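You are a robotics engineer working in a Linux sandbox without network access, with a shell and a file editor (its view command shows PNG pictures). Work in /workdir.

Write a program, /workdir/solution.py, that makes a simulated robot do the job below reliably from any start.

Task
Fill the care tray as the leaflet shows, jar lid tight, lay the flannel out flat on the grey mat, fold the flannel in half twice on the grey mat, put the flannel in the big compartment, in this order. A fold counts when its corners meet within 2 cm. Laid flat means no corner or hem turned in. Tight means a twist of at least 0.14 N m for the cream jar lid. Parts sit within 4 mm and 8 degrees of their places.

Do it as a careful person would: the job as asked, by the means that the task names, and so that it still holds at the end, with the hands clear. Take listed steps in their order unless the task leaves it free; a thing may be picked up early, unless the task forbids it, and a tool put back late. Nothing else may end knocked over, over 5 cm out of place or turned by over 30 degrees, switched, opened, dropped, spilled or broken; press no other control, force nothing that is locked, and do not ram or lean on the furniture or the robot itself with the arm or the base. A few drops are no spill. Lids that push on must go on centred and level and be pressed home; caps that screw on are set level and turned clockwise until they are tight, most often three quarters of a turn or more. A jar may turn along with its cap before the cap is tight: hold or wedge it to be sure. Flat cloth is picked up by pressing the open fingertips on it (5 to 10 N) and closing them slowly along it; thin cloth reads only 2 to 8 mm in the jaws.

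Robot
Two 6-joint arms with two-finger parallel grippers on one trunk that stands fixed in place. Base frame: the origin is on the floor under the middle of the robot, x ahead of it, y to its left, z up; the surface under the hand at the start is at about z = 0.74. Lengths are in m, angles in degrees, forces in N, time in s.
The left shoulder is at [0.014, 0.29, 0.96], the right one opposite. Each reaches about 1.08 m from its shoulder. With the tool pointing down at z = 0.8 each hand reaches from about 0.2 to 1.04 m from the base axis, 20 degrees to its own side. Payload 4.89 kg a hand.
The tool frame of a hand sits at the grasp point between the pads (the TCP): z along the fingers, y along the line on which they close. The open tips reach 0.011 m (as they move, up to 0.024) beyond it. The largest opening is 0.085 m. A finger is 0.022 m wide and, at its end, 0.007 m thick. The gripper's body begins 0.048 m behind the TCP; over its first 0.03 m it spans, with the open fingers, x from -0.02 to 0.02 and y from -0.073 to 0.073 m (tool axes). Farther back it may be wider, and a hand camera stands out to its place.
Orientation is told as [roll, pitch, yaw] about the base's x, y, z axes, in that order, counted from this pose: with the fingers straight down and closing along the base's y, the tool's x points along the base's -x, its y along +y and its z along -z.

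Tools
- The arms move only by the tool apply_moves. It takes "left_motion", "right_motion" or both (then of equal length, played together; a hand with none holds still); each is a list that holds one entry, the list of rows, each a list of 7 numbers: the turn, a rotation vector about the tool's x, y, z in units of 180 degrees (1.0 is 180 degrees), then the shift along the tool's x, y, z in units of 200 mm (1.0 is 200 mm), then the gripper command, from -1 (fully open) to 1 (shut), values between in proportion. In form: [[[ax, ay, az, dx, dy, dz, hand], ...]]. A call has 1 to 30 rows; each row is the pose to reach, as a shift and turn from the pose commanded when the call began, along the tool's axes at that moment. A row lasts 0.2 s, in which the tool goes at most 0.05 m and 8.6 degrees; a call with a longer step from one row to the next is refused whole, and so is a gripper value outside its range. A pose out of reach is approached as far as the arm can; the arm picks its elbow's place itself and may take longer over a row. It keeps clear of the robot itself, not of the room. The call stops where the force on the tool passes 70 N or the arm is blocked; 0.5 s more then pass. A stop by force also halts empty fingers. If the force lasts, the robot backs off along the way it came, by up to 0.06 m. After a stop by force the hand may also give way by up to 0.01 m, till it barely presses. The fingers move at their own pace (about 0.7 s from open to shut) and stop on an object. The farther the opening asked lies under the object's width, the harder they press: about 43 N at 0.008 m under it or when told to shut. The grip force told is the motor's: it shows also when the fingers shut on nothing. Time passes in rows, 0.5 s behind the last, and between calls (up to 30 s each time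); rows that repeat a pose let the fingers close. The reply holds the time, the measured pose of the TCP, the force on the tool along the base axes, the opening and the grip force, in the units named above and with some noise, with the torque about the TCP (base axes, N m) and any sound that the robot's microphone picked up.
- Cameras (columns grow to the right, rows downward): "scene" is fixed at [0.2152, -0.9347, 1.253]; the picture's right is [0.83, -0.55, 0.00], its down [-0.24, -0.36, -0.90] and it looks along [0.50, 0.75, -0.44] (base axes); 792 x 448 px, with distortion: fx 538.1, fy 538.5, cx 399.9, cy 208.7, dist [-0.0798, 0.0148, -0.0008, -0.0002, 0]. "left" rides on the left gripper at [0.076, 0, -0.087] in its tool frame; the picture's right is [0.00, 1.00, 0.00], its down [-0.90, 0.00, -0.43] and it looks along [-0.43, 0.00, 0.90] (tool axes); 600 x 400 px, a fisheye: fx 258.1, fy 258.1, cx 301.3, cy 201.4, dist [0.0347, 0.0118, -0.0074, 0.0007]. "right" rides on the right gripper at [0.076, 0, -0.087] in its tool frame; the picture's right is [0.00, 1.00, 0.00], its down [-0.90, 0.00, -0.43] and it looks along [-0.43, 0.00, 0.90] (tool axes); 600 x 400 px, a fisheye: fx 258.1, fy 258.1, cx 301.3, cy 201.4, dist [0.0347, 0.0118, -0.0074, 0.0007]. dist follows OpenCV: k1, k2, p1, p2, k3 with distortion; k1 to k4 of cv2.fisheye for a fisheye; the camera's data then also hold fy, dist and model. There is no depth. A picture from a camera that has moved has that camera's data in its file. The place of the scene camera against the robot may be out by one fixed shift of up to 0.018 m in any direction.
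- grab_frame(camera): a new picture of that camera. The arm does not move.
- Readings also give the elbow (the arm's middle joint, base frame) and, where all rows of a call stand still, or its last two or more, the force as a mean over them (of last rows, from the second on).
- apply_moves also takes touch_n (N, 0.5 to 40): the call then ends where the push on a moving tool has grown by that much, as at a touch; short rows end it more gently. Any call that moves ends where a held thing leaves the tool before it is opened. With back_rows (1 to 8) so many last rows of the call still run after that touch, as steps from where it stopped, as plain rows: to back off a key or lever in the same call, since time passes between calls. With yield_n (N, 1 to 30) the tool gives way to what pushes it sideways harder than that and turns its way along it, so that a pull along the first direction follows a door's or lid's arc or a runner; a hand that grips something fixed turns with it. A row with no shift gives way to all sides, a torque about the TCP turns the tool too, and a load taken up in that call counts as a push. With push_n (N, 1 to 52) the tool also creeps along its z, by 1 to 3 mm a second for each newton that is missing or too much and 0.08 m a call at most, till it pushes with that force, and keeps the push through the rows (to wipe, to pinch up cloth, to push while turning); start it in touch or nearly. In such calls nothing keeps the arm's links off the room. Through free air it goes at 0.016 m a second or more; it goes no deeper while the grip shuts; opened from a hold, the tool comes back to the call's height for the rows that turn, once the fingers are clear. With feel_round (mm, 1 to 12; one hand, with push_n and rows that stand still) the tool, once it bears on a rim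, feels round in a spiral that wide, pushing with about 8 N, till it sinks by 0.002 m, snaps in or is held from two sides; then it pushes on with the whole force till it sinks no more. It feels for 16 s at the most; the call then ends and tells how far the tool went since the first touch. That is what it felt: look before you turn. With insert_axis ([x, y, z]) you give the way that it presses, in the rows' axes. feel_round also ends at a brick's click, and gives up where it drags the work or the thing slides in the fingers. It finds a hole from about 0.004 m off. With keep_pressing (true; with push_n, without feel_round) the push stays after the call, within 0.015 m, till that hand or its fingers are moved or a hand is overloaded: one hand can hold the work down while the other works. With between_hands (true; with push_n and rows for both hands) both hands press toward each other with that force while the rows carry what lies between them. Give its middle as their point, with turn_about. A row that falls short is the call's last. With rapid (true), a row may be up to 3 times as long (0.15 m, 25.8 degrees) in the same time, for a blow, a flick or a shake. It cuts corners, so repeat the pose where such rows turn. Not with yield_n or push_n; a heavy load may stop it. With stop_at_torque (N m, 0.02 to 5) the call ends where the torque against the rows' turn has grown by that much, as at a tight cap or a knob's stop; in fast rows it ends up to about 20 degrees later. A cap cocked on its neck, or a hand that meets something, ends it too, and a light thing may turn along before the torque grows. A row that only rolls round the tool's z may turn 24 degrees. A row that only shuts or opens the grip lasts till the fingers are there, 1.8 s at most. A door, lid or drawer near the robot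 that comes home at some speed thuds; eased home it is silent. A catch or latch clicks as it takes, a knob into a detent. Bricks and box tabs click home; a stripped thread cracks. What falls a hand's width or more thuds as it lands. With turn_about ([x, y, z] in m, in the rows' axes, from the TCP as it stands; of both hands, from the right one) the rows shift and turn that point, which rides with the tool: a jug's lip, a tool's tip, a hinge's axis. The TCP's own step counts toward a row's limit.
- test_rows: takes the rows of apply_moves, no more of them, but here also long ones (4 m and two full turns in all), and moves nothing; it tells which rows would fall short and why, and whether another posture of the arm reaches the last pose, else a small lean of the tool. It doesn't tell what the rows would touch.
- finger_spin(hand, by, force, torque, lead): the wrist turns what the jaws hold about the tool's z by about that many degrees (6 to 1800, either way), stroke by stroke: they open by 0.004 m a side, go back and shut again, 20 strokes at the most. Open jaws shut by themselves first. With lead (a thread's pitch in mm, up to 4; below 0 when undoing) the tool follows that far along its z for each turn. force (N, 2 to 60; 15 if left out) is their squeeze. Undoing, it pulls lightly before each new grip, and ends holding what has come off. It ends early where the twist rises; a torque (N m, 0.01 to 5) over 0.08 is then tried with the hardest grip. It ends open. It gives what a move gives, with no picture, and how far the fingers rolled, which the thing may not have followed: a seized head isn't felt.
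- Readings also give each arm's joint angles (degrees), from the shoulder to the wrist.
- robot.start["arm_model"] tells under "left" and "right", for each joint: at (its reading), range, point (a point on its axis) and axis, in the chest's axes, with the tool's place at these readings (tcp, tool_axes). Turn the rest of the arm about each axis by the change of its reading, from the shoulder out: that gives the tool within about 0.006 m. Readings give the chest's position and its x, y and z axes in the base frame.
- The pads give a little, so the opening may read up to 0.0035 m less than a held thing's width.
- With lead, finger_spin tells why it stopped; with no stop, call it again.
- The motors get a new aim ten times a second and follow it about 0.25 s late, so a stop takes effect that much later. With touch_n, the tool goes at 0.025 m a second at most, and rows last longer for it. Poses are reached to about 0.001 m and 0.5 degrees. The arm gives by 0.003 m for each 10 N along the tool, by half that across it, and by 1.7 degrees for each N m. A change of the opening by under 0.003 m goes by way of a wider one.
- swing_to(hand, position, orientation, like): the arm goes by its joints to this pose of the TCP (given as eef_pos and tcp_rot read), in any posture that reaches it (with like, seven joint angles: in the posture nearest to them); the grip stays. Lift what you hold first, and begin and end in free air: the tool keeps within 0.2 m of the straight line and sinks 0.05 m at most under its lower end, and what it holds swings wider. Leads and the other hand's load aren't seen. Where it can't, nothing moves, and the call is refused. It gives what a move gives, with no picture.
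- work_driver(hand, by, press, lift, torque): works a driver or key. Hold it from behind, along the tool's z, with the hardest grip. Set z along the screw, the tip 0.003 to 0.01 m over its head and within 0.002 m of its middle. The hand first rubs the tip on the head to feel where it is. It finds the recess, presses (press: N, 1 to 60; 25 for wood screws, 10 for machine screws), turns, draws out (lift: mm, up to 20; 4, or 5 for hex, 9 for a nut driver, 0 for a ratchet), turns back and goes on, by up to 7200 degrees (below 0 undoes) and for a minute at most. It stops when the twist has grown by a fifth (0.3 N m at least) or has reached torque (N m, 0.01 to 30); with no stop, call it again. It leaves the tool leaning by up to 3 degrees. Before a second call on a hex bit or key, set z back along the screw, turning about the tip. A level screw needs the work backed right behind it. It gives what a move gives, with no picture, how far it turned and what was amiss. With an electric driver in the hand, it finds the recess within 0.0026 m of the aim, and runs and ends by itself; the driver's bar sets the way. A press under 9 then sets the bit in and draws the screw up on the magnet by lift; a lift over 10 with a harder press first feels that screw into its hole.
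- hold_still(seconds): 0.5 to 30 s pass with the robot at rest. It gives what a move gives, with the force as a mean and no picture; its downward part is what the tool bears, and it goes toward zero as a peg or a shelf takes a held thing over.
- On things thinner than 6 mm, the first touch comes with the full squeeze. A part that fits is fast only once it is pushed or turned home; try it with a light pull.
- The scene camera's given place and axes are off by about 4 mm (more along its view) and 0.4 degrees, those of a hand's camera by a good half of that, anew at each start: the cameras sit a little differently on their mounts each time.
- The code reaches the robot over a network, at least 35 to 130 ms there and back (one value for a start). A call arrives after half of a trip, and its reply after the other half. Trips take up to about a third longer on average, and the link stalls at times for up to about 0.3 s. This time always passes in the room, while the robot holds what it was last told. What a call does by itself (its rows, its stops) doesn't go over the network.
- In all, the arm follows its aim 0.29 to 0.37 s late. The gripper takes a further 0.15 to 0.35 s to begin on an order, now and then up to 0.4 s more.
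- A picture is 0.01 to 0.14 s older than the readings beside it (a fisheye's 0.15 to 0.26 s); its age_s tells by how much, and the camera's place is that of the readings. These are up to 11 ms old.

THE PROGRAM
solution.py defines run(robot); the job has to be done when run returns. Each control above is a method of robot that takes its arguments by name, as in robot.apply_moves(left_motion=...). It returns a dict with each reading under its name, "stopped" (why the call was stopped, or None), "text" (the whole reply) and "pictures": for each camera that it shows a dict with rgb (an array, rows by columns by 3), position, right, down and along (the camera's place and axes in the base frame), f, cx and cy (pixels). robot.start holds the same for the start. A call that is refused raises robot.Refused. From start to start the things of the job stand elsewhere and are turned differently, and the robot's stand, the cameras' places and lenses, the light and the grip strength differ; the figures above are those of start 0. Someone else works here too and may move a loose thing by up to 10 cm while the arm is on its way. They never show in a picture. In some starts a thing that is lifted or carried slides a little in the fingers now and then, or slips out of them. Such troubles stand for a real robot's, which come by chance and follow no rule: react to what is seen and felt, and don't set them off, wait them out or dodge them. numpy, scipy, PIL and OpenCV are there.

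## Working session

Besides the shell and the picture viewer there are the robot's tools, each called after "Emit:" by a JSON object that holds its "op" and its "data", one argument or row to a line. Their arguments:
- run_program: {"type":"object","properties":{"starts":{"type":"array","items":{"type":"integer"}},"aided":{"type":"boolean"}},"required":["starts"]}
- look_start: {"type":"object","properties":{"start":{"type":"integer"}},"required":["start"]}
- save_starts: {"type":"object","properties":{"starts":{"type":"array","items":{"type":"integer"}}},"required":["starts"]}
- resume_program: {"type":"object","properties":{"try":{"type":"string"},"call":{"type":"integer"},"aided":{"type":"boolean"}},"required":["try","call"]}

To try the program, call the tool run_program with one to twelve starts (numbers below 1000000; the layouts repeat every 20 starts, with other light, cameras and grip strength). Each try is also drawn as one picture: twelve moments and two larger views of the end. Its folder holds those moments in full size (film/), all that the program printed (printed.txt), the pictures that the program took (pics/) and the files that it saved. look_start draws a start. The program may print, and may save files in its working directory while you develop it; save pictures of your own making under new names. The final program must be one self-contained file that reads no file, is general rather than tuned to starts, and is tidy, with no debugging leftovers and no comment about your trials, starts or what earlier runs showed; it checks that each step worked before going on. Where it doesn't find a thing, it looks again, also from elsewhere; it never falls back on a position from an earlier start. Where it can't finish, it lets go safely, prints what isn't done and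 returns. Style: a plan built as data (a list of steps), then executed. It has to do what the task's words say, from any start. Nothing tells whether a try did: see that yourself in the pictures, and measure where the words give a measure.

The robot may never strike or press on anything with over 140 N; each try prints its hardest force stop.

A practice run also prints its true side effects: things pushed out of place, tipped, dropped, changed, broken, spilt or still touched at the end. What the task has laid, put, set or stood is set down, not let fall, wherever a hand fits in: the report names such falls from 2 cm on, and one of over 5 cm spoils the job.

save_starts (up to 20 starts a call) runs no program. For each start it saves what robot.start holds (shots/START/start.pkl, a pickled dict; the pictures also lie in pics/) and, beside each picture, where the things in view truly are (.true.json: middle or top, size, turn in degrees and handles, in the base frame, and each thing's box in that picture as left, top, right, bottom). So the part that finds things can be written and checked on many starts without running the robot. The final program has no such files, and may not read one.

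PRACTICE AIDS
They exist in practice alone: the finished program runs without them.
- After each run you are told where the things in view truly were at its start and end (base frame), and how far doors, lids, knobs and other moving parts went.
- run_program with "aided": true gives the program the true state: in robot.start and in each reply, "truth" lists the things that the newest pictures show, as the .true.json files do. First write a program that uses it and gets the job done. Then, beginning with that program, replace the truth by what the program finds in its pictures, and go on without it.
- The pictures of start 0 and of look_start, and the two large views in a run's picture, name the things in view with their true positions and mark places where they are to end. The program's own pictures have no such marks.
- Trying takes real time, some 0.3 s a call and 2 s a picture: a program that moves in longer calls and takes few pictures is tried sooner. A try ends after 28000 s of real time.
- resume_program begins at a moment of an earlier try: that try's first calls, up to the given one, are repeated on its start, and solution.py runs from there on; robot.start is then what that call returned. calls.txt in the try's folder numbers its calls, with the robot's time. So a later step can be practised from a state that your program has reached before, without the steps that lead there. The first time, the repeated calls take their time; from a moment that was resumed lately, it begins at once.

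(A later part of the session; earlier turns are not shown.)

```bash
cd /workdir; ls; wc -l src/*.py dev/*.py; cat src/a_base.py
```

```text
dev
pics
runs
shots
solution.py
src
start0
view
  216 src/a_base.py
  200 src/b_view.py
   79 src/c_job.py
  331 src/e_cloth.py
   46 dev/base.py
   24 dev/cam.py
   59 dev/devlib.py
    6 dev/m1.py
   11 dev/mont.py
   21 dev/t1.py
   28 dev/t2.py
   92 dev/t3.py
    6 dev/t4.py
   51 dev/t5.py
   14 dev/t6.py
    7 dev/truth.py
 1191 total
"""Fill the shoe care tray as its leaflet shows, then flatten, fold and stow the flannel."""
from collections import namedtuple
from dataclasses import dataclass, field

import cv2
import numpy as np
from scipy.optimize import least_squares
from scipy.spatial.transform import Rotation

TABLE = 0.74
HANDS = ("left", "right")
SIDE = {"left": 1.0, "right": -1.0}
UP = np.array([0.0, 0.0, 1.0])


class Trouble(Exception):
    """Something did not go as intended."""


class Blocked(Trouble):
    """A hand did not get to where it was sent."""


# ---------------------------------------------------------------- geometry

def unit(v):
    return np.asarray(v, float) / max(np.linalg.norm(v), 1e-9)


def across(v):
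    """The plane vector v, turned left by a right angle."""
    return np.array([-v[1], v[0]])


def heading(degrees):
    return np.array([np.cos(np.radians(degrees)), np.sin(np.radians(degrees))])


def bearing(v):
    return float(np.degrees(np.arctan2(v[1], v[0])))


def wrap(degrees, period=360.0):
    return (degrees + period / 2) % period - period / 2


def at(xy, z):
    return np.array([xy[0], xy[1], z], float)


def turned(rotvec):
    return Rotation.from_rotvec(rotvec).as_matrix()


def yawed(degrees):
    return turned(UP * np.radians(degrees))


def angle_between(a, b):
    return float(np.degrees(Rotation.from_matrix(a.T @ b).magnitude()))


class Pose(namedtuple("Pose", "p R")):
    """A place and three axes."""

    def __matmul__(self, other):
        return Pose(self.p + self.R @ other.p, self.R @ other.R)

    def inverse(self):
        return Pose(-self.R.T @ self.p, self.R.T)

    def carry(self, points):
        return np.asarray(points, float) @ self.R.T + self.p

    def shifted(self, by):
        return Pose(self.p + by, self.R)

    def nudged(self, six):
        """Shifted by six[:3] and turned by six[3:], both in its own axes."""
        return self @ Pose(np.asarray(six[:3], float), turned(six[3:]))

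    def toward(self, other, share):
        turn = Rotation.from_matrix(self.R.T @ other.R).as_rotvec()
        return Pose(self.p + share * (other.p - self.p), self.R @ turned(share * turn))

    @property
    def xy(self):
        return self.p[:2]

    @property
    def yaw(self):
        """The turn about the vertical, read off the y axis so that it also suits a tool."""
        return wrap(bearing(self.R[:2, 1]) - 90)


# ---------------------------------------------------------------- the arms

DOWN = np.diag([-1.0, 1.0, -1.0])
OPEN, SHUT = 0.085, 0.0
TIP = 0.023                 # from the grasp point to the tips of nearly shut fingers
ARM_LENGTH, WRIST_LINK, WRIST_OFFSET, WRIST_HEIGHT = 0.810, 0.1, 0.134, 0.242


def upright(xy, z, yaw=0.0):
    """The tool pose with the fingers straight down."""
    return Pose(at(xy, z), yawed(yaw) @ DOWN)


class Arms:
    """Moves the hands through poses given in the base frame and keeps the newest readings."""

    def __init__(self, robot):
        self.robot = robot
        self.readings = dict(robot.start)
        self.opening = {hand: OPEN for hand in HANDS}
        chest = np.array(robot.start["chest position"])
        self.shoulder = {hand: chest + robot.start["arm_model"][hand]["point"][0] for hand in HANDS}

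    def call(self, control, **arguments):
        try:
            reply = getattr(self.robot, control)(**arguments)
        except self.robot.Refused as refusal:
            raise Blocked(f"{control} was refused: {refusal}") from refusal
        self.readings.update(reply)
        return reply

    def pose(self, hand):
        turn = Rotation.from_euler("xyz", self.readings[hand + "_tcp_rot"], degrees=True)
        return Pose(np.array(self.readings[hand + "_eef_pos"], float), turn.as_matrix() @ DOWN)

    def width(self, hand):
        return self.readings[hand + "_width"]

    def force(self, hand):
        return np.array(self.readings[hand + "_force"], float)

    def reaches(self, hand, pose):
        """Whether the arm is long enough for a pose with the fingers more or less down."""
        wrist = pose.p - WRIST_HEIGHT * pose.R[:, 2] - self.shoulder[hand]
        out = np.sqrt(max(wrist[:2] @ wrist[:2] - WRIST_OFFSET ** 2, 0.0))
        lean = pose.R[:2, 2] @ unit(wrist[:2])
        return np.hypot(out - WRIST_LINK * np.sqrt(1 - lean ** 2), wrist[2] - WRIST_LINK * lean) <= ARM_LENGTH

    def leaning(self, hand, pose):
        """The pose, with the fingers leant outward as far as it takes to reach it."""
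        axis = at(-across(unit(pose.xy - self.shoulder[hand][:2])), 0)
        for degrees in range(0, 46):
            leant = Pose(pose.p, turned(axis * np.radians(degrees)) @ pose.R)
            if self.reaches(hand, leant):
                break
        return leant

    def rows(self, hand, origin, poses):
        """(pose, opening) pairs as the rows of a call that begins at origin."""
        rows = []
        for pose, opening in poses:
            step = origin.inverse() @ pose
            turn = Rotation.from_matrix(step.R).as_rotvec() / np.pi
            rows.append([*map(float, turn), *map(float, step.p / 0.2), float(1 - 2 * opening / OPEN)])
        return {hand + "_motion": [rows]}

    def track(self, paths, step):
        """Paths of equal length, cut into rows. An entry is a pose or a new opening."""
        now = {hand: (self.pose(hand), self.opening[hand]) for hand in paths}
        track = {hand: [] for hand in paths}
        for entries in zip(*paths.values()):
            goal = {hand: (entry, now[hand][1]) if isinstance(entry, Pose) else (now[hand][0], entry)
                    for hand, entry in zip(paths, entries)}
            count = 1 + int(max(max(np.linalg.norm(goal[hand][0].p - now[hand][0].p) / step,
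                                    angle_between(goal[hand][0].R, now[hand][0].R) / 8.0) for hand in paths))
            for hand in paths:
                track[hand] += [(now[hand][0].toward(goal[hand][0], (k + 1) / count), goal[hand][1])
                                for k in range(count)]
            now = goal
        return track

    def move(self, step=0.045, **paths):
        """Free motion of one hand or both; raises Blocked unless they arrive."""
        track = self.track(paths, step)
        for first in range(0, len(next(iter(track.values()))), 30):
            part = {hand: poses[first:first + 30] for hand, poses in track.items()}
            reply = self.play(part)
            for hand, poses in part.items():
                now, goal = self.pose(hand), poses[-1][0]
                if reply["stopped"] or np.linalg.norm(now.p - goal.p) > 0.012 or angle_between(now.R, goal.R) > 4:
                    raise Blocked(reply["stopped"] or f"the {hand} hand fell short")

    def play(self, track, **options):
        for hand, poses in track.items():
            options.update(self.rows(hand, self.pose(hand), poses))
            self.opening[hand] = poses[-1][1]
        return self.call("apply_moves", **options)

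    def go(self, hand, *path, step=0.045):
        self.move(step, **{hand: path})

    def settle(self, hand, pose):
        """Goes to a pose and takes out what error is left."""
        for _ in range(3):
            self.go(hand, pose)
            now = self.pose(hand)
            if np.linalg.norm(now.p - pose.p) < 0.0005 and angle_between(now.R, pose.R) < 0.4:
                break

    def feel(self, hand, *path, step=0.004, **options):
        """One call that may end at a touch; tells why it stopped, if it did."""
        track = self.track({hand: path}, step)
        return self.play({hand: track[hand][:30]}, **options)["stopped"]

    def passable(self, hand, *path):
        """Whether the arm can follow the path without meeting a limit or the robot itself."""
        poses = self.track({hand: path}, 0.15)[hand]
        poses = poses[::-1][::1 + len(poses) // 30][::-1]
        return "short" not in self.call("test_rows", **self.rows(hand, self.pose(hand), poses))["text"]
```

```bash
cd /workdir; cat src/b_view.py src/c_job.py
```

```text
# ---------------------------------------------------------------- pictures

TABLE_COLOUR = np.array([112.0, 138.0, 116.0], np.float32)


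def balanced(rgb):
    """A picture's colours as they would be in plain light, judged by the green table top."""
    rgb = rgb.astype(np.float32)
    r, g, b = np.moveaxis(rgb, -1, 0)
    green = (g > 1.1 * r) & (g > 1.04 * b) & (g > 60)
    return rgb * (TABLE_COLOUR / np.median(rgb[green], axis=0)) if green.sum() > 500 else rgb


class View:
    """A picture of a hand's fisheye camera, with the place from which it was taken."""

    def __init__(self, picture, tool, opening, mount_error=np.zeros(6)):
        self.rgb = balanced(picture["rgb"])
        self.lens = picture["f"], picture["fy"], picture["cx"], picture["cy"], np.array(picture["dist"])
        axes = Rotation.from_matrix(np.column_stack([picture[k] for k in ("right", "down", "along")]))
        self.told = Pose(np.array(picture["position"], float), axes.as_matrix())
        self.camera = self.told.nudged(mount_error)
        self.tool, self.opening = tool, opening

    def project(self, points, camera=None):
        fx, fy, cx, cy, k = self.lens
        x, y, z = np.moveaxis((camera or self.camera).inverse().carry(points), -1, 0)
        radius = np.hypot(x, y) + 1e-12
        angle = np.arctan2(radius, z)
        scale = angle * np.polyval([*k[::-1], 1.0], angle ** 2) / radius
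        return np.stack([cx + fx * x * scale, cy + fy * y * scale], -1)

    def shows(self, points):
        """Which points lie inside the picture and are not hidden by the gripper."""
        u, v = np.moveaxis(self.project(points), -1, 0)
        height, width = self.rgb.shape[:2]
        seen = (u > 2) & (u < width - 3) & (v > 2) & (v < height - 3)
        seen &= np.hypot(u - width / 2, v - height / 2) < 0.49 * width
        eye = self.tool.inverse().carry(self.camera.p)
        ray = self.tool.inverse().carry(points) - eye
        for x in (0.014, 0.007, 0.0, -0.007, -0.014):
            share = (x - eye[0]) / np.minimum(ray[..., 0], -1e-6)
            y, z = np.abs(eye[1] + share * ray[..., 1]), eye[2] + share * ray[..., 2]
            tips = 0.028 - 0.012 * (self.opening / OPEN) ** 2
            finger = (y > self.opening / 2 - 0.003) & (y < self.opening / 2 + 0.014 + 1.2 * (tips - z)) & (z < tips)
            seen &= ~((share < 1) & (finger | (z < -0.028)))
        return seen

    def sample(self, pixels):
        pixels = pixels.astype(np.float32)
        return cv2.remap(self.rgb, pixels[..., 0], pixels[..., 1], cv2.INTER_LINEAR, borderMode=cv2.BORDER_REPLICATE)


class Chart:
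    """A level plane as one or more views show it; rows run along x and columns along y."""

    def __init__(self, views, low, high, z, cell):
        self.low, self.cell = np.array(low, float), cell
        x, y = (np.arange(a, b, cell) for a, b in zip(low, high))
        points = np.stack(np.broadcast_arrays(x[:, None], y[None, :], z), -1)
        self.xy = points[..., :2]
        self.rgb = np.zeros(points.shape, np.float32)
        nearest = np.full(points.shape[:2], np.inf)
        for view in views:
            distance = np.where(view.shows(points), np.linalg.norm(self.xy - view.camera.xy, axis=-1), np.inf)
            better = distance < nearest
            self.rgb[better] = view.sample(view.project(points))[better]
            nearest = np.minimum(nearest, distance)
        self.seen = np.isfinite(nearest)

    def place(self, contour):
        """OpenCV's (column, row) points as (x, y)."""
        return self.low + np.asarray(contour, float).reshape(-1, 2)[:, ::-1] * self.cell


def shades(rgb):
    """Brightness against the table's, and the logarithms of red and of blue against green."""
    r, g, b = np.moveaxis(rgb + 6.0, -1, 0)
    return (r + g + b) / (TABLE_COLOUR.sum() + 18), np.log(r / g), np.log(b / g)


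def is_table(rgb):
    light, red, blue = shades(rgb)
    return (red < -0.13) & (blue < -0.07) & (light > 0.4)


def stencil(boxes, yaw, cell):
    """A turned correlation kernel; a box is (x, y, half x, half y, weight), and later ones cover earlier ones."""
    radius = int(max(np.hypot(abs(x) + a, abs(y) + b) for x, y, a, b, _ in boxes) / cell) + 1
    grid = np.moveaxis(np.mgrid[-radius:radius + 1, -radius:radius + 1], 0, -1) * cell @ yawed(yaw)[:2, :2]
    kernel = np.zeros(grid.shape[:2], np.float32)
    for x, y, a, b, weight in boxes:
        kernel[(np.abs(grid - (x, y)) <= (a, b)).all(-1)] = weight
    return kernel / kernel.clip(0).sum()


def best_match(chart, layers, yaws):
    """Where and how turned the (mask, boxes) layers fit best: score, place, yaw."""
    best = (-np.inf, None, None)
    for yaw in yaws:
        score = sum(cv2.filter2D((mask * chart.seen).astype(np.float32), -1, stencil(boxes, yaw, chart.cell),
                                 borderType=cv2.BORDER_CONSTANT) for mask, boxes in layers)
        peak = np.unravel_index(score.argmax(), score.shape)
        if score[peak] > best[0]:
            best = (float(score[peak]), chart.xy[peak], yaw)
    return best


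# ---------------------------------------------------------------- fitting outlines to edges

Outline = namedtuple("Outline", "points normals")


def circle(centre, radius, z, count=40):
    normals = np.array([at(heading(360 * k / count), 0) for k in range(count)])
    return Outline(at(centre, z) + radius * normals, normals)


def rectangle(centre, size, z, spacing=0.004, corner=0.003):
    points, normals = [], []
    for normal in np.array([[1.0, 0], [0, 1], [-1, 0], [0, -1]]):
        depth, half = np.abs(normal) @ size / 2, np.abs(across(normal)) @ size / 2 - corner
        for along in np.linspace(-half, half, int(2 * half / spacing) + 2):
            points.append(at(centre + depth * normal + along * across(normal), z))
            normals.append(at(normal, 0))
    return Outline(np.array(points), np.array(normals))


def joined(*outlines):
    return Outline(*(np.concatenate(arrays) for arrays in zip(*outlines)))


def find_edges(view, pose, outline, span, contrast):
    """Searches across each point of the outline: which points have an edge, its pixel and its direction."""
    points, normals = pose.carry(outline.points), outline.normals @ pose.R.T
    middle = view.project(points)
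    outward = (view.project(points + 0.001 * normals) - middle) / 0.001
    along = view.project(points + 0.001 * np.cross(pose.R[:, 2], normals)) - middle
    direction = along[:, ::-1] * (1, -1) / np.linalg.norm(along, axis=1, keepdims=True)
    scale = (outward * direction).sum(1, keepdims=True)
    direction, scale = direction * np.sign(scale), np.abs(scale)
    reach = max(span * np.median(scale), 2.0)
    steps = np.arange(-reach - 2, reach + 2.01, 0.5)
    profile = view.sample(middle[:, None] + steps[None, :, None] * direction[:, None])
    profile = cv2.GaussianBlur(profile, (5, 1), 1.2)
    strength = contrast(profile[:, 4:], profile[:, :-4])
    peak = (strength * (1 - 0.3 * (steps[2:-2] / reach) ** 2))[:, 1:-1].argmax(1) + 1
    a, b, c = (strength[np.arange(len(peak)), peak + k] for k in (-1, 0, 1))
    offset = steps[2:-2][peak] + 0.25 * np.clip((a - c) / np.minimum(a - 2 * b + c, -1e-6), -2, 2)
    shown = view.shows(points + span * normals) & view.shows(points - span * normals)
    found = shown & (b > 4) & (b >= a) & (b >= c)
    return shown, found, middle + offset[:, None] * direction, direction


def any_change(outside, inside):
    return np.linalg.norm(outside - inside, axis=-1)


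def brighter_outside(outside, inside):
    return (outside - inside).mean(-1)


def greener_outside(outside, inside):
    return (outside - inside) @ np.array([-1.0, 1.5, -0.5], np.float32)


Fit = namedtuple("Fit", "pose support mount_error")


def fit_outline(views, pose, outline, contrast, slack, spans, calibrate=False):
    """Moves the outline onto the edges in the views.

    slack holds how far each of the six shifts and turns is expected to go, 0 for not at all. With
    calibrate, the camera's error on its mount is solved for as well. support is the share of the
    outline's visible points that end on an edge.
    """
    slack = np.concatenate([slack, np.repeat([0.004, 0.008], 3) * calibrate])
    free = slack > 0
    state = np.zeros(12)

    def misfit(values, edges):
        state[free] = values * slack[free]
        points = pose.nudged(state[:6]).carry(outline.points)
        gaps = [((view.project(points[found], view.told.nudged(state[6:]) if calibrate else None)
                  - pixels[found]) * directions[found]).sum(1)
                for view, (_, found, pixels, directions) in zip(views, edges)]
        return np.concatenate([*gaps, 0.3 * values])

    values = np.zeros(free.sum())
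    for span in spans:
        edges = [find_edges(view, pose.nudged(state[:6]), outline, span, contrast) for view in views]
        values = least_squares(misfit, values, args=(edges,), loss="cauchy", f_scale=max(0.5, 200 * span)).x
        gaps = misfit(values, edges)[:-len(values)]
        if calibrate:
            for view in views:
                view.camera = view.told.nudged(state[6:])
    shown = sum(edge[0].sum() for edge in edges)
    return Fit(pose.nudged(state[:6]), (np.abs(gaps) < 1.2).sum() / max(shown, 20), state[6:])


# ---------------------------------------------------------------- the job's state

MAT_SIZE, MAT_TOP = np.array([0.33, 0.35]), TABLE + 0.002
CAMERA_OUT, CAMERA_BACK = 0.076, 0.087


@dataclass
class Job:
    """The arms, and what has been learnt about the bench so far."""
    arms: Arms
    mount_error: dict = field(default_factory=lambda: {hand: np.zeros(6) for hand in HANDS})
    mat: Pose = None
    tray: Pose = None
    tray_home: Pose = None
    cloth: object = None

    def view(self, hand):
        picture = self.arms.call("grab_frame", camera=hand)["pictures"][hand]
        return View(picture, self.arms.pose(hand), self.arms.opening[hand], self.mount_error[hand])

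    def viewpoint(self, hand, xy, height, yaw=0.0):
        """A tool pose whose camera is that high over the table and has the place in its clear field."""
        xy = xy + heading(yaw) * (CAMERA_OUT - 0.13 * height)
        return self.arms.leaning(hand, upright(xy, TABLE + height - CAMERA_BACK, yaw))

    def look(self, hand, xy, height, yaw=0.0):
        self.arms.go(hand, self.viewpoint(hand, xy, height, yaw), OPEN)
        return self.view(hand)

    def rest_pose(self, hand):
        y = 0.1 if self.mat is None else self.mat.p[1]
        return upright((0.48, y + SIDE[hand] * 0.48), 1.02)

    def park(self, *hands):
        """Lifts the hands and takes them to their own sides, out of each other's way."""
        paths = {}
        for hand in hands:
            now = self.arms.pose(hand)
            lifted = self.arms.leaning(hand, upright(now.xy, max(now.p[2], 0.93), now.yaw))
            paths[hand] = [lifted, self.rest_pose(hand)]
        if any(np.linalg.norm(self.arms.pose(hand).p - path[-1].p) > 0.03 for hand, path in paths.items()):
            self.arms.move(**paths)


# ---------------------------------------------------------------- the mat

def spot_mat(views):
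    chart = Chart(views, (0.3, -0.35), (1.1, 0.55), MAT_TOP, 0.005)
    light, red, blue = shades(chart.rgb)
    grey = (np.abs(red + 0.04) < 0.07) & (np.abs(blue + 0.05) < 0.08) & (light > 0.5) & (light < 1.15)
    a, b = MAT_SIZE / 2
    layers = [(grey, [(0, 0, a + 0.03, b + 0.03, -1.0), (0, 0, a, b, 1.0)]),
              (-1.0 * is_table(chart.rgb), [(0, 0, a, b, 1.0)])]
    score, xy, yaw = best_match(chart, layers, range(-15, 16, 3))
    return Pose(at(xy, MAT_TOP), yawed(yaw)) if score > 0.3 else None


def find_mat(job):
    """Finds the mat with the left camera, and with it that camera's error on its mount."""
    job.park("right")
    views = []
    for xy in ((0.68, 0.12), (0.75, 0.0), (0.6, 0.25)):
        views.append(job.look("left", np.array(xy), 0.42))
        mat = spot_mat(views)
        if mat is not None:
            break
    else:
        raise Trouble("the grey mat is not to be seen")
    job.mat = mat
    job.park("right")
    for offset, height, yaw in (((0, 0.06), 0.32, 70), ((-0.06, 0.03), 0.27, 0), ((0, -0.03), 0.32, -70)):
        views.append(job.look("left", mat.xy + offset, height, yaw))
    fit = fit_outline(views, mat, rectangle(np.zeros(2), MAT_SIZE, 0, 0.008), greener_outside,
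                      (0.02, 0.02, 0, 0, 0, 0.05), (0.015, 0.008, 0.004, 0.003), calibrate=True)
    if fit.support < 0.35:
        raise Trouble("the edges of the grey mat are unclear")
    job.mat, job.mount_error["left"] = fit.pose, fit.mount_error
```

```bash
cd /workdir; cat src/e_cloth.py dev/devlib.py dev/t6.py; cat dev/m1.py dev/truth.py dev/mont.py
```

```text
# ---------------------------------------------------------------- seeing the flannel

CLOTH = 0.26
PINCH_Z = MAT_TOP + 0.002 + TIP

Tip = namedtuple("Tip", "xy angle inward rough")


class Cloth:
    """The flannel's silhouette: its points, its outline and the tips that stick out of it."""

    def __init__(self, chart, contour):
        self.chart = chart
        self.mask = cv2.drawContours(np.zeros(chart.seen.shape, np.uint8), [contour], 0, 1, -1)
        self.points = chart.xy[self.mask > 0]
        self.outline = chart.place(contour)
        self.middle = self.points.mean(0)
        self.share = len(self.points) * chart.cell ** 2 / CLOTH ** 2
        rim = cv2.dilate(self.mask, np.ones((7, 7))) > 0
        self.whole = chart.seen[rim].all() and not (rim[[0, -1]].any() or rim[:, [0, -1]].any())
        self.tips = self.find_tips(contour[:, 0])

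    def find_tips(self, contour):
        cell = self.chart.cell
        radius = round(0.024 / cell)
        disc = cv2.circle(np.zeros((2 * radius + 1,) * 2, np.float32), (radius, radius), radius, 1, -1)
        filled = cv2.filter2D(self.mask.astype(np.float32), -1, disc / disc.sum(), borderType=cv2.BORDER_CONSTANT)
        angles = 360 * filled[contour[:, 1], contour[:, 0]] - 12
        light = cv2.GaussianBlur(np.log(self.chart.rgb[..., :2].sum(-1) + 10), (0, 0), 0.002 / cell)
        slope = np.hypot(*np.gradient(light, cell))
        inner = cv2.erode(self.mask, np.ones((round(0.011 / cell),) * 2)) > 0
        tips = []
        for k in np.argsort(angles):
            xy = self.outline[k]
            if angles[k] > 145:
                break
            if (angles[k] > angles[np.linalg.norm(self.outline - xy, axis=1) < 0.018].min()
                    or any(np.linalg.norm(xy - tip.xy) < 0.02 for tip in tips)):
                continue
            near = np.linalg.norm(self.chart.xy - xy, axis=-1) < 0.04
            rough = np.percentile(slope[near & inner], 90) if (near & inner).any() else 50.0
            tips.append(Tip(xy, angles[k], unit(self.chart.xy[near & (self.mask > 0)].mean(0) - xy), rough))
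        return tips

    def box(self, forward):
        """The rectangle along the straight sides: its pose, with x nearest to forward, and its size."""
        _, _, turn = cv2.minAreaRect((self.outline[:, ::-1] * 1000).astype(np.float32))
        yaw = forward + wrap(-turn - forward, 90)
        local = (self.outline - self.middle) @ yawed(yaw)[:2, :2]
        low, high = local.min(0), local.max(0)
        for axis in (0, 1):
            central = np.abs(local[:, 1 - axis]) < 0.8 * high[1 - axis]
            low[axis] = np.median(local[central & (local[:, axis] < 0), axis])
            high[axis] = np.median(local[central & (local[:, axis] > 0), axis])
        return Pose(at(self.middle + yawed(yaw)[:2, :2] @ (low + high) / 2, MAT_TOP), yawed(yaw)), high - low

    def edge_at(self, xy, inward):
        """Where the silhouette begins on the line through xy that runs inward."""
        offsets = self.points - xy
        on_line = np.abs(offsets @ across(inward)) < 0.005
        return xy + inward * (offsets[on_line] @ inward).min() if on_line.any() else xy

    def corners(self, forward):
        """The outermost points toward near right, near left, far left and far right."""
        return np.array([self.outline[(self.outline @ heading(forward + turn)).argmax()]
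                         for turn in (-135, 135, 45, -45)])


def spot_cloth(views, middle, reach, z=MAT_TOP + 0.003):
    chart = Chart(views, middle - reach, middle + reach, z, 0.001 if reach < 0.35 else 0.002)
    _, red, blue = shades(cv2.GaussianBlur(chart.rgb, (0, 0), 1.0))
    yellow = (blue < -0.47) & (red > -0.12) & (red < 0.32) & chart.seen
    yellow = cv2.morphologyEx(yellow.astype(np.uint8), cv2.MORPH_OPEN, np.ones((4, 4)))
    contours, _ = cv2.findContours(yellow, cv2.RETR_EXTERNAL, cv2.CHAIN_APPROX_NONE)
    largest = max(contours, key=cv2.contourArea, default=None)
    if largest is None or cv2.contourArea(largest) * chart.cell ** 2 < 0.1 * CLOTH ** 2:
        return None
    return Cloth(chart, largest)


def see_cloth(job, middle, height=0.36):
    """Looks at the flannel with the left camera until all of it is in the picture."""
    job.park("right")
    elsewhere = [job.mat.xy + offset for offset in ((0, 0.25), (0, 0), (-0.2, 0.15), (-0.15, -0.1))]
    views = []
    for _ in range(7):
        views.append(job.look("left", middle, height))
        cloth = spot_cloth(views, middle, 0.3)
        if cloth is not None and cloth.whole and np.linalg.norm(cloth.middle - middle) < 0.07:
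            job.cloth = cloth
            return cloth
        if cloth is not None:
            middle, height = cloth.middle, max(height, 0.36) + 0.04 * (not cloth.whole)
            height = min(height, 0.44)
        elif elsewhere:
            middle, height = elsewhere.pop(0), 0.42
    raise Trouble("the flannel is not to be seen")


# ---------------------------------------------------------------- handling the flannel

Nip = namedtuple("Nip", "xy closing opening")
P = dict(bite=0.013, gap=0.005, inset=0.012, push=7, drop=0.003, wipe=0.0, peak=0.8, tilt=0, first="drag",
         bite2=0.016, bite3=0.03, over1=0.0, over2=0.0, drop1=0.006, wipe1=0.0)


def hem_nip(cloth, xy, inward, bite):
    """One fingertip just off the hem and the other on the cloth, bite in from it."""
    opening = bite + P["gap"]
    return Nip(cloth.edge_at(xy, inward) + inward * (bite - opening / 2), inward, opening)


def nip_yaw(nip, near):
    return near + wrap(bearing(nip.closing) - 90 - near, 180)


def pinch(job, nips, yaws):
    """Presses the fingertips on the cloth and shuts them; tells whether every hand has caught it."""
    arms = job.arms

    def at_height(hand, z):
        return arms.leaning(hand, upright(nips[hand].xy, z, nip_yaw(nips[hand], yaws[hand])))

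    arms.move(**{hand: [at_height(hand, 0.9), nips[hand].opening] for hand in nips})
    arms.move(0.03, **{hand: [at_height(hand, PINCH_Z + 0.015)] for hand in nips})
    arms.move(0.006, **{hand: [at_height(hand, PINCH_Z + 0.001)] for hand in nips})
    shares = (1, 1, 1, 0.66, 0.33, 0)
    arms.play({hand: [(arms.pose(hand), share * nips[hand].opening) for share in shares] for hand in nips},
              push_n=P["push"])
    return all(arms.width(hand) > 0.0007 for hand in nips)


def let_go(job, hands, onward=np.zeros(2)):
    """Opens the fingers a little, strokes on along the cloth and lifts the hands."""
    arms = job.arms
    arms.move(0.01, **{hand: [0.026, arms.pose(hand).shifted(at(onward, 0))] for hand in hands})
    arms.move(0.03, **{hand: [arms.leaning(hand, upright(arms.pose(hand).xy, 0.88, arms.pose(hand).yaw))]
                       for hand in hands})


def drag_out(job, tip):
    """Hangs the flannel from one tip and draws it out over the mat, so that it lies as a kite."""
    arms, mat = job.arms, job.mat
    nip = Nip(tip.xy + 0.016 * tip.inward, across(tip.inward), 0.034)
    if not pinch(job, {"left": nip}, {"left": 0}):
        return let_go(job, ["left"])

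    def over_mat(y, z):
        return arms.leaning("left", upright(mat.xy + (-0.06, y), z, -90))

    arms.go("left", arms.leaning("left", upright(nip.xy, 0.98, arms.pose("left").yaw)), over_mat(-0.12, 1.15))
    arms.go("left", over_mat(-0.12, 1.11), over_mat(0.16, 0.80), over_mat(0.21, PINCH_Z + 0.005), step=0.03)
    let_go(job, ["left"])


def abreast(job, middle, z, span, turn=0.0):
    """Poses of both hands, span apart, with their cameras outward."""
    return {hand: job.arms.leaning(hand, upright(middle + SIDE[hand] * span / 2 * heading(turn + 90), z,
                                                 turn - SIDE[hand] * 90)) for hand in HANDS}


def in_step(*stations):
    return {hand: [station[hand] for station in stations] for hand in HANDS}


def spread(job, cloth, tips, neat):
    """Lifts the flannel by two tips, pulls it taut between them and draws it out over the mat."""
    arms, mat = job.arms, job.mat
    left, right = sorted(tips, key=lambda tip: -tip.xy @ (0.25, 1.0))
    along = unit(left.xy - right.xy)
    inward = across(along) * np.sign(across(along) @ (cloth.middle - left.xy))
    nips = {}
    for hand, tip in zip(HANDS, (left, right)):
        if neat:
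            nips[hand] = hem_nip(cloth, tip.xy - SIDE[hand] * P["inset"] * along, inward, P["bite"])
        else:
            nips[hand] = Nip(tip.xy + 0.016 * tip.inward, inward, 0.034)
    turn = wrap(bearing(along) - 90)
    if not pinch(job, nips, {hand: turn - SIDE[hand] * 90 for hand in HANDS}):
        return let_go(job, HANDS)
    middle = (nips["left"].xy + nips["right"].xy) / 2
    span = np.linalg.norm(nips["left"].xy - nips["right"].xy) - 0.008
    start, high = mat.xy + (-0.23, 0), TABLE + TIP + (0.29 if neat else 0.36)
    arms.move(0.04, **in_step(*(abreast(job, middle + share ** 2 * (start - middle), 0.8 + share * (high - 0.8), span,
                                        turn * (1 - share ** 2)) for share in (0, 0.25, 0.5, 0.75, 1))))
    for _ in range(2):
        track = arms.track(in_step(abreast(job, start, high, min(span + 0.11, 1.42 * CLOTH))), 0.002)
        taut = arms.play({hand: poses[:30] for hand, poses in track.items()}, touch_n=2.5)["stopped"]
        span = np.linalg.norm(arms.pose("left").p - arms.pose("right").p)
        if taut:
            break
    span -= 0.008
    end = mat.xy + (0.115 - P["bite"], 0)
    arms.move(0.03, **in_step(abreast(job, start + (0.01, 0), high - 0.02, span), abreast(job, end - (0.07, 0), 0.805, span),
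                              abreast(job, end, PINCH_Z + P["drop"], span)))
    let_go(job, HANDS, np.array([P["wipe"], 0]))


def best_pair(cloth):
    """The two tips that are most likely the ends of one hem, and how far they are from looking so."""
    best = (np.inf, None)
    for k, a in enumerate(cloth.tips):
        for b in cloth.tips[:k]:
            length = np.linalg.norm(a.xy - b.xy)
            if not (0.55 if P["first"] == "pair" and cloth.share < 0.4 else 0.86) * CLOTH < length < 1.25 * CLOTH:
                continue
            along = (a.xy - b.xy) / length
            side = (cloth.points - a.xy) @ across(along)
            beyond = min((side > 0.005).mean(), (side < -0.005).mean())
            cost = abs(length - CLOTH) / 0.02 + beyond / 0.04 + max(0, abs(along[0]) - 0.5)
            cost += sum(max(0, abs(tip.angle - 90) - 8) / 25 + min(tip.rough, 30) / 25 for tip in (a, b))
            if cloth.share < 0.4 and P["first"] == "pair":
                cost = beyond / 0.05 + sum(max(0, abs(tip.angle - 90) - 8) / 25 for tip in (a, b))
            if cost < best[0]:
                best = (cost, (a, b))
    return best


def lies_flat(job, cloth):
    """Whether the whole square shows, with its corners out, and all of it is on the mat."""
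    box, size = cloth.box(job.mat.yaw)
    ideal = box.carry([(x * size[0] / 2, y * size[1] / 2, 0) for x, y in ((-1, -1), (-1, 1), (1, 1), (1, -1))])
    corners = cloth.corners(box.yaw)
    on_mat = np.abs(job.mat.inverse().carry(np.c_[corners, np.zeros(4)])[:, :2]) < MAT_SIZE / 2
    log("flat?", cloth.share, size, np.linalg.norm(corners - ideal[:, :2], axis=1), on_mat.all())
    return (size.min() > CLOTH - 0.011 and np.linalg.norm(corners - ideal[:, :2], axis=1).max() < 0.013
            and on_mat.all())


def lay_flat(job):
    middle = job.mat.xy + (0, 0.26)
    for _ in range(6):
        cloth = see_cloth(job, middle)
        cost, tips = best_pair(cloth)
        show(job, cloth, "%.1f" % cost, tips)
        if lies_flat(job, cloth):
            return
        try:
            if cost < 6:
                spread(job, cloth, tips, all(abs(tip.angle - 90) < 16 for tip in tips) and cloth.share > 0.6)
            else:
                drag_out(job, min(cloth.tips, key=lambda tip: tip.angle))
        except Blocked as blocked:
            log("BLOCKED", blocked)
            job.arms.move(**{hand: [0.03] for hand in HANDS})
        middle = job.mat.xy - (0.03, 0)
    raise Trouble("the flannel does not lie flat")


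def swing_over(job, goals, radius, drop, onward):
    """Carries the pinched hem in an arc to the goals and lets it go there."""
    arms = job.arms
    paths = {hand: [] for hand in goals}
    for hand, goal in goals.items():
        start = arms.pose(hand)
        for angle in np.linspace(0, np.pi, 13)[1:]:
            share = 0.3 * (1 - np.cos(angle)) + 0.4 * angle / np.pi
            z = PINCH_Z + drop * share + P["peak"] * radius * np.sin(angle)
            pose = upright(start.xy + share * (goal - start.xy), z, start.yaw)
            axes = turned(at(across(onward), 0) * np.radians(P["tilt"]) * share) @ pose.R
            paths[hand].append(arms.leaning(hand, Pose(pose.p - TIP * UP - TIP * axes[:, 2], axes)))
    arms.move(0.025, **paths)
    let_go(job, list(goals), onward * P["wipe1"])


def fold_once(job):
    """Folds the far hem onto the near one, with a hand at each corner."""
    cloth = see_cloth(job, job.cloth.middle, 0.33)
    box, size = cloth.box(job.mat.yaw)
    back, left = -box.R[:2, 0], box.R[:2, 1]
    near_right, near_left, far_left, far_right = cloth.corners(box.yaw)
    nips, goals = {}, {}
    for hand, far, near in (("left", far_left, near_left), ("right", far_right, near_right)):
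        inset = -SIDE[hand] * P["inset"] * left
        nips[hand] = hem_nip(cloth, far + inset, back, P["bite"])
        goals[hand] = cloth.edge_at(near + inset, -back) + back * (P["over1"] - P["bite"])
    if not pinch(job, nips, {hand: -SIDE[hand] * 90 for hand in HANDS}):
        let_go(job, HANDS)
        raise Trouble("the hem was not caught")
    swing_over(job, goals, size[0] / 2 - P["bite"], P["drop1"], back)
    cloth = see_cloth(job, cloth.middle + 0.06 * back, 0.3)
    show(job, cloth, "fold1")


def fold_again(job):
    """Folds the left end of the strip onto the right one."""
    cloth = job.cloth
    box, size = cloth.box(job.mat.yaw)
    right = -box.R[:2, 1]
    nip = hem_nip(cloth, box.xy - right * size[1] / 2, right, P["bite2"])
    goal = cloth.edge_at(box.xy + right * size[1] / 2, -right) + right * (P["over2"] - P["bite2"])
    if not pinch(job, {"left": nip}, {"left": 0}):
        let_go(job, ["left"])
        raise Trouble("the hem was not caught")
    swing_over(job, {"left": goal}, size[1] / 2 - P["bite2"], P["drop1"] + 0.004, right)
    cloth = see_cloth(job, cloth.middle + 0.06 * right, 0.28)
    show(job, cloth, "fold2")


COMPARTMENT, COMPARTMENT_FLOOR = np.array([0.0, -0.072, 0.0]), 0.006


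def stow(job):
    """Carries the folded flannel by its spine and lays it in the big compartment."""
    arms, cloth = job.arms, job.cloth
    box, size = cloth.box(job.mat.yaw)
    right = -box.R[:2, 1]
    job.park("left")
    nip = hem_nip(cloth, box.xy - right * size[1] / 2, right, P["bite3"])
    if not pinch(job, {"right": nip}, {"right": 0}):
        let_go(job, ["right"])
        raise Trouble("the folded flannel was not caught")
    middle = job.tray.carry(COMPARTMENT)[:2]
    yaw = wrap(job.tray.yaw, 90)
    onward = heading(yaw + 90)
    floor = TABLE + COMPARTMENT_FLOOR + TIP

    def over(along, z):
        return arms.leaning("right", upright(middle + along * onward, z, yaw))

    here = arms.pose("right")
    arms.go("right", upright(here.xy + 0.02 * right, 0.84, here.yaw), upright(here.xy + 0.07 * right, 0.95, here.yaw),
            over(-0.055, 0.95), step=0.03)
    end = size[1] / 2 - P["bite3"] / 2 - 0.005
    arms.go("right", over(-0.055, floor + 0.125), over(-0.02, floor + 0.085), over(end - 0.02, floor + 0.035),
            over(end, floor + 0.008), step=0.015)
    let_go(job, ["right"])
    view = job.look("right", middle, 0.28)
    show(job, spot_cloth([view], middle, 0.19, TABLE + 0.014), "stowed")



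# ---- development only
import pickle, time, os, sys
class Spy:
    """Logs every call into log.txt and keeps the pictures."""
    def __init__(s, robot):
        s.r = robot; s.start = robot.start; s.Refused = robot.Refused; s.n = 0; s.read = {k: v for k, v in robot.start.items() if k != 'pictures'}; s.truth = {t['name']: t for t in robot.start.get('truth') or []}
    def __getattr__(s, name):
        def f(**kw):
            t = time.time(); rep = getattr(s.r, name)(**kw)
            if name != 'test_rows': s.n += 1
            for th in rep.get('truth') or []: s.truth[th['name']] = th
            s.read.update({k: v for k, v in rep.items() if k != 'pictures'})
            if name == 'grab_frame':
                pickle.dump({'pic': dict(rep['pictures'][kw['camera']]), 'cam': kw['camera'], 'read': s.read}, open('p%03d.pkl' % s.n, 'wb'))
                log('#%d pic %s' % (s.n, kw['camera']), fltxt(rep))
            elif name == 'test_rows': log('   test', rep['text'][:150])
            else:
                hs = [h for h in HANDS if h + '_motion' in kw or kw.get('hand') == h]
                extra = [l for l in rep['text'].split('\n') if not l.startswith(('clock', 'left_', 'right_', 'chest', 'left joints', 'right joints'))]
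                log('#%d %s t=%.0f' % (s.n, name[:5], rep['clock']), {k: v for k, v in kw.items() if 'motion' not in k} or '', *['%s %s %s F%s w%.4f' % (h[0], rep[h + '_eef_pos'], rep[h + '_tcp_rot'], rep[h + '_force'], rep[h + '_width']) for h in hs], *[e.replace('the force on the tool changed by as much as was asked; the commanded pose now lies on the row\'s line, as far along as the tool got', 'touch') for e in extra])
            return rep
        return f
def fltxt(rep):
    for t in rep.get('truth') or []:
        if t['name'] == 'flannel': return 'FL %s open %s top %s' % (t['own_corners'], t['lies_open'], t['top_z'])
    return ''
def log(*a):
    with open('log.txt', 'a') as f: print(*[np.round(x, 4).tolist() if isinstance(x, (np.ndarray, float)) else x for x in a], file=f)
def variant():
    import fcntl
    with open('/workdir/dev/queue', 'r+') as f:
        fcntl.flock(f, fcntl.LOCK_EX); L = f.read().strip().split('\n'); f.seek(0); f.truncate(); f.write('\n'.join(L[1:]) + '\n')
    log('VARIANT', L[0]); return eval(L[0])
def load_view(f, mount=np.zeros(6)):
    d = pickle.load(open(f, 'rb')); r = d['read']; h = d['cam']
    tool = Pose(np.array(r[h + '_eef_pos']), Rotation.from_euler('xyz', r[h + '_tcp_rot'], degrees=True).as_matrix() @ DOWN)
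    v = View(d['pic'], tool, r[h + '_width'], mount); v.truth = {t['name']: t for t in r.get('truth') or []}; v.hand = h; return v
def chart_image(ch): return np.ascontiguousarray(np.clip(ch.rgb * (0.35 + 0.65 * ch.seen[..., None]), 0, 255).astype(np.uint8)[::-1, ::-1, ::-1])
def chart_px(ch, p): return (int(round(ch.rgb.shape[1] - 1 - (p[1] - ch.low[1]) / ch.cell)), int(round(ch.rgb.shape[0] - 1 - (p[0] - ch.low[0]) / ch.cell)))
SHOWN = [0]
def show(job, cloth, tag, pair=None):
    ch = cloth.chart; im = chart_image(ch); t = job.arms.robot.truth.get('flannel')
    for tip in cloth.tips:
        cv2.circle(im, chart_px(ch, tip.xy), 3, (255, 0, 0), -1); cv2.putText(im, '%d/%d' % (tip.angle, tip.rough), chart_px(ch, tip.xy), 0, 0.45, (255, 255, 255), 1)
    if pair: cv2.line(im, chart_px(ch, pair[0].xy), chart_px(ch, pair[1].xy), (255, 0, 255), 1)
    txt = '%s s%.2f' % (tag, cloth.share)
    if t:
        c = np.array(t['own_corners'])
        for q in c: cv2.circle(im, chart_px(ch, q), 2, (0, 0, 255), -1)
        txt += ' o%.2f' % t['lies_open']
        D = np.linalg.norm(c[:, None] - c[None], axis=-1); d = np.sort(D[np.triu_indices(4, 1)])
        if tag == 'fold1': txt += ' gap %d %d' % tuple(d[:2] * 1000)
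        if tag in ('fold2', 'stowed'): txt += ' gap %d' % (d[-1] * 1000)
    x, y = chart_px(ch, cloth.middle); r = 200; im = cv2.copyMakeBorder(im, r, r, r, r, cv2.BORDER_CONSTANT)[y:y + 2 * r, x:x + 2 * r].copy()
    cv2.putText(im, txt, (5, 390), 0, 0.6, (0, 0, 0), 4); cv2.putText(im, txt, (5, 390), 0, 0.6, (255, 255, 255), 1)
    cv2.imwrite('c%02d.png' % SHOWN[0], im); SHOWN[0] += 1
    log('SHOW', job.arms.robot.n, txt, fltxt({'truth': [t] if t else []}))
def start_number(): return int(os.getcwd().split('start')[-1])
VAR = {
 0: dict(bite=0.013), 1: dict(bite=0.010, inset=0.011), 3: dict(bite=0.017), 4: dict(bite=0.013, wipe=0.025, wipe1=0.025),
 5: dict(bite=0.013, drop=0.02, drop1=0.02), 6: dict(bite=0.013, tilt=25, peak=0.7, bite2=0.022),
 8: dict(first='pair', bite=0.010, wipe=0.025, wipe1=0.025, bite2=0.013), 10: dict(first='pair', bite=0.017, wipe=0.03, wipe1=0.03, drop=0.005, bite2=0.022, bite3=0.04),
 14: dict(first='pair', bite=0.013, tilt=20, drop=0.012, drop1=0.012), 15: dict(first='pair', bite=0.013, gap=0.010, peak=0.9, bite3=0.02),
 16: dict(first='pair', bite=0.013, push=5), 18: dict(first='pair', bite=0.013, push=10, peak=0.65, bite3=0.045)}
def run(robot):
    robot = Spy(robot); job = Job(Arms(robot)); P.update(VAR.get(start_number() % 20, {})); log(P)
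    try:
        find_mat(job); log('mat', job.mat.p, job.mat.yaw, robot.truth['grey mat'], job.mount_error['left'])
        lay_flat(job); fold_once(job); fold_again(job)
        t = robot.truth['care tray']; job.tray = Pose(np.array(t['centre']), yawed(t['yaw']))
        stow(job)
    except Trouble as e: print('TROUBLE', e); log('TROUBLE', e)
import sys; sys.path.insert(0,'/workdir/dev')
exec(open('/workdir/src/a_base.py').read()+open('/workdir/src/b_view.py').read()+open('/workdir/dev/devlib.py').read())
from truth import *; from mont import *
def sview(i,h):
    d=start(i); tool=Pose(np.array(d[h+'_eef_pos']),Rotation.from_euler('xyz',d[h+'_tcp_rot'],degrees=True).as_matrix()@DOWN)
    return View(d['pictures'][h],tool,OPEN)
import json,pickle
def truth(i):
    T={}
    for c in ('scene','left','right'):
        for t in json.load(open(f'/workdir/shots/{i}/pics/000_{c}.true.json'))['things']: T[t['name']]=t
    return T
def start(i): return pickle.load(open(f'/workdir/shots/{i}/start.pkl','rb'))
import cv2, numpy as np, sys
def mont(files, cols, out, scale=1.0, labels=None):
    ims=[cv2.imread(f) if isinstance(f,str) else f for f in files]
    ims=[cv2.resize(i,None,fx=scale,fy=scale,interpolation=cv2.INTER_AREA if scale<1 else cv2.INTER_CUBIC) for i in ims]
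    h=max(i.shape[0] for i in ims); w=max(i.shape[1] for i in ims)
    rows=(len(ims)+cols-1)//cols
    M=np.zeros((rows*h,cols*w,3),np.uint8)
    for k,i in enumerate(ims):
        r,c=divmod(k,cols); M[r*h:r*h+i.shape[0],c*w:c*w+i.shape[1]]=i
        if labels: cv2.putText(M,str(labels[k]),(c*w+5,r*h+20),0,0.6,(0,0,255),2)
    cv2.imwrite(out,M)
```

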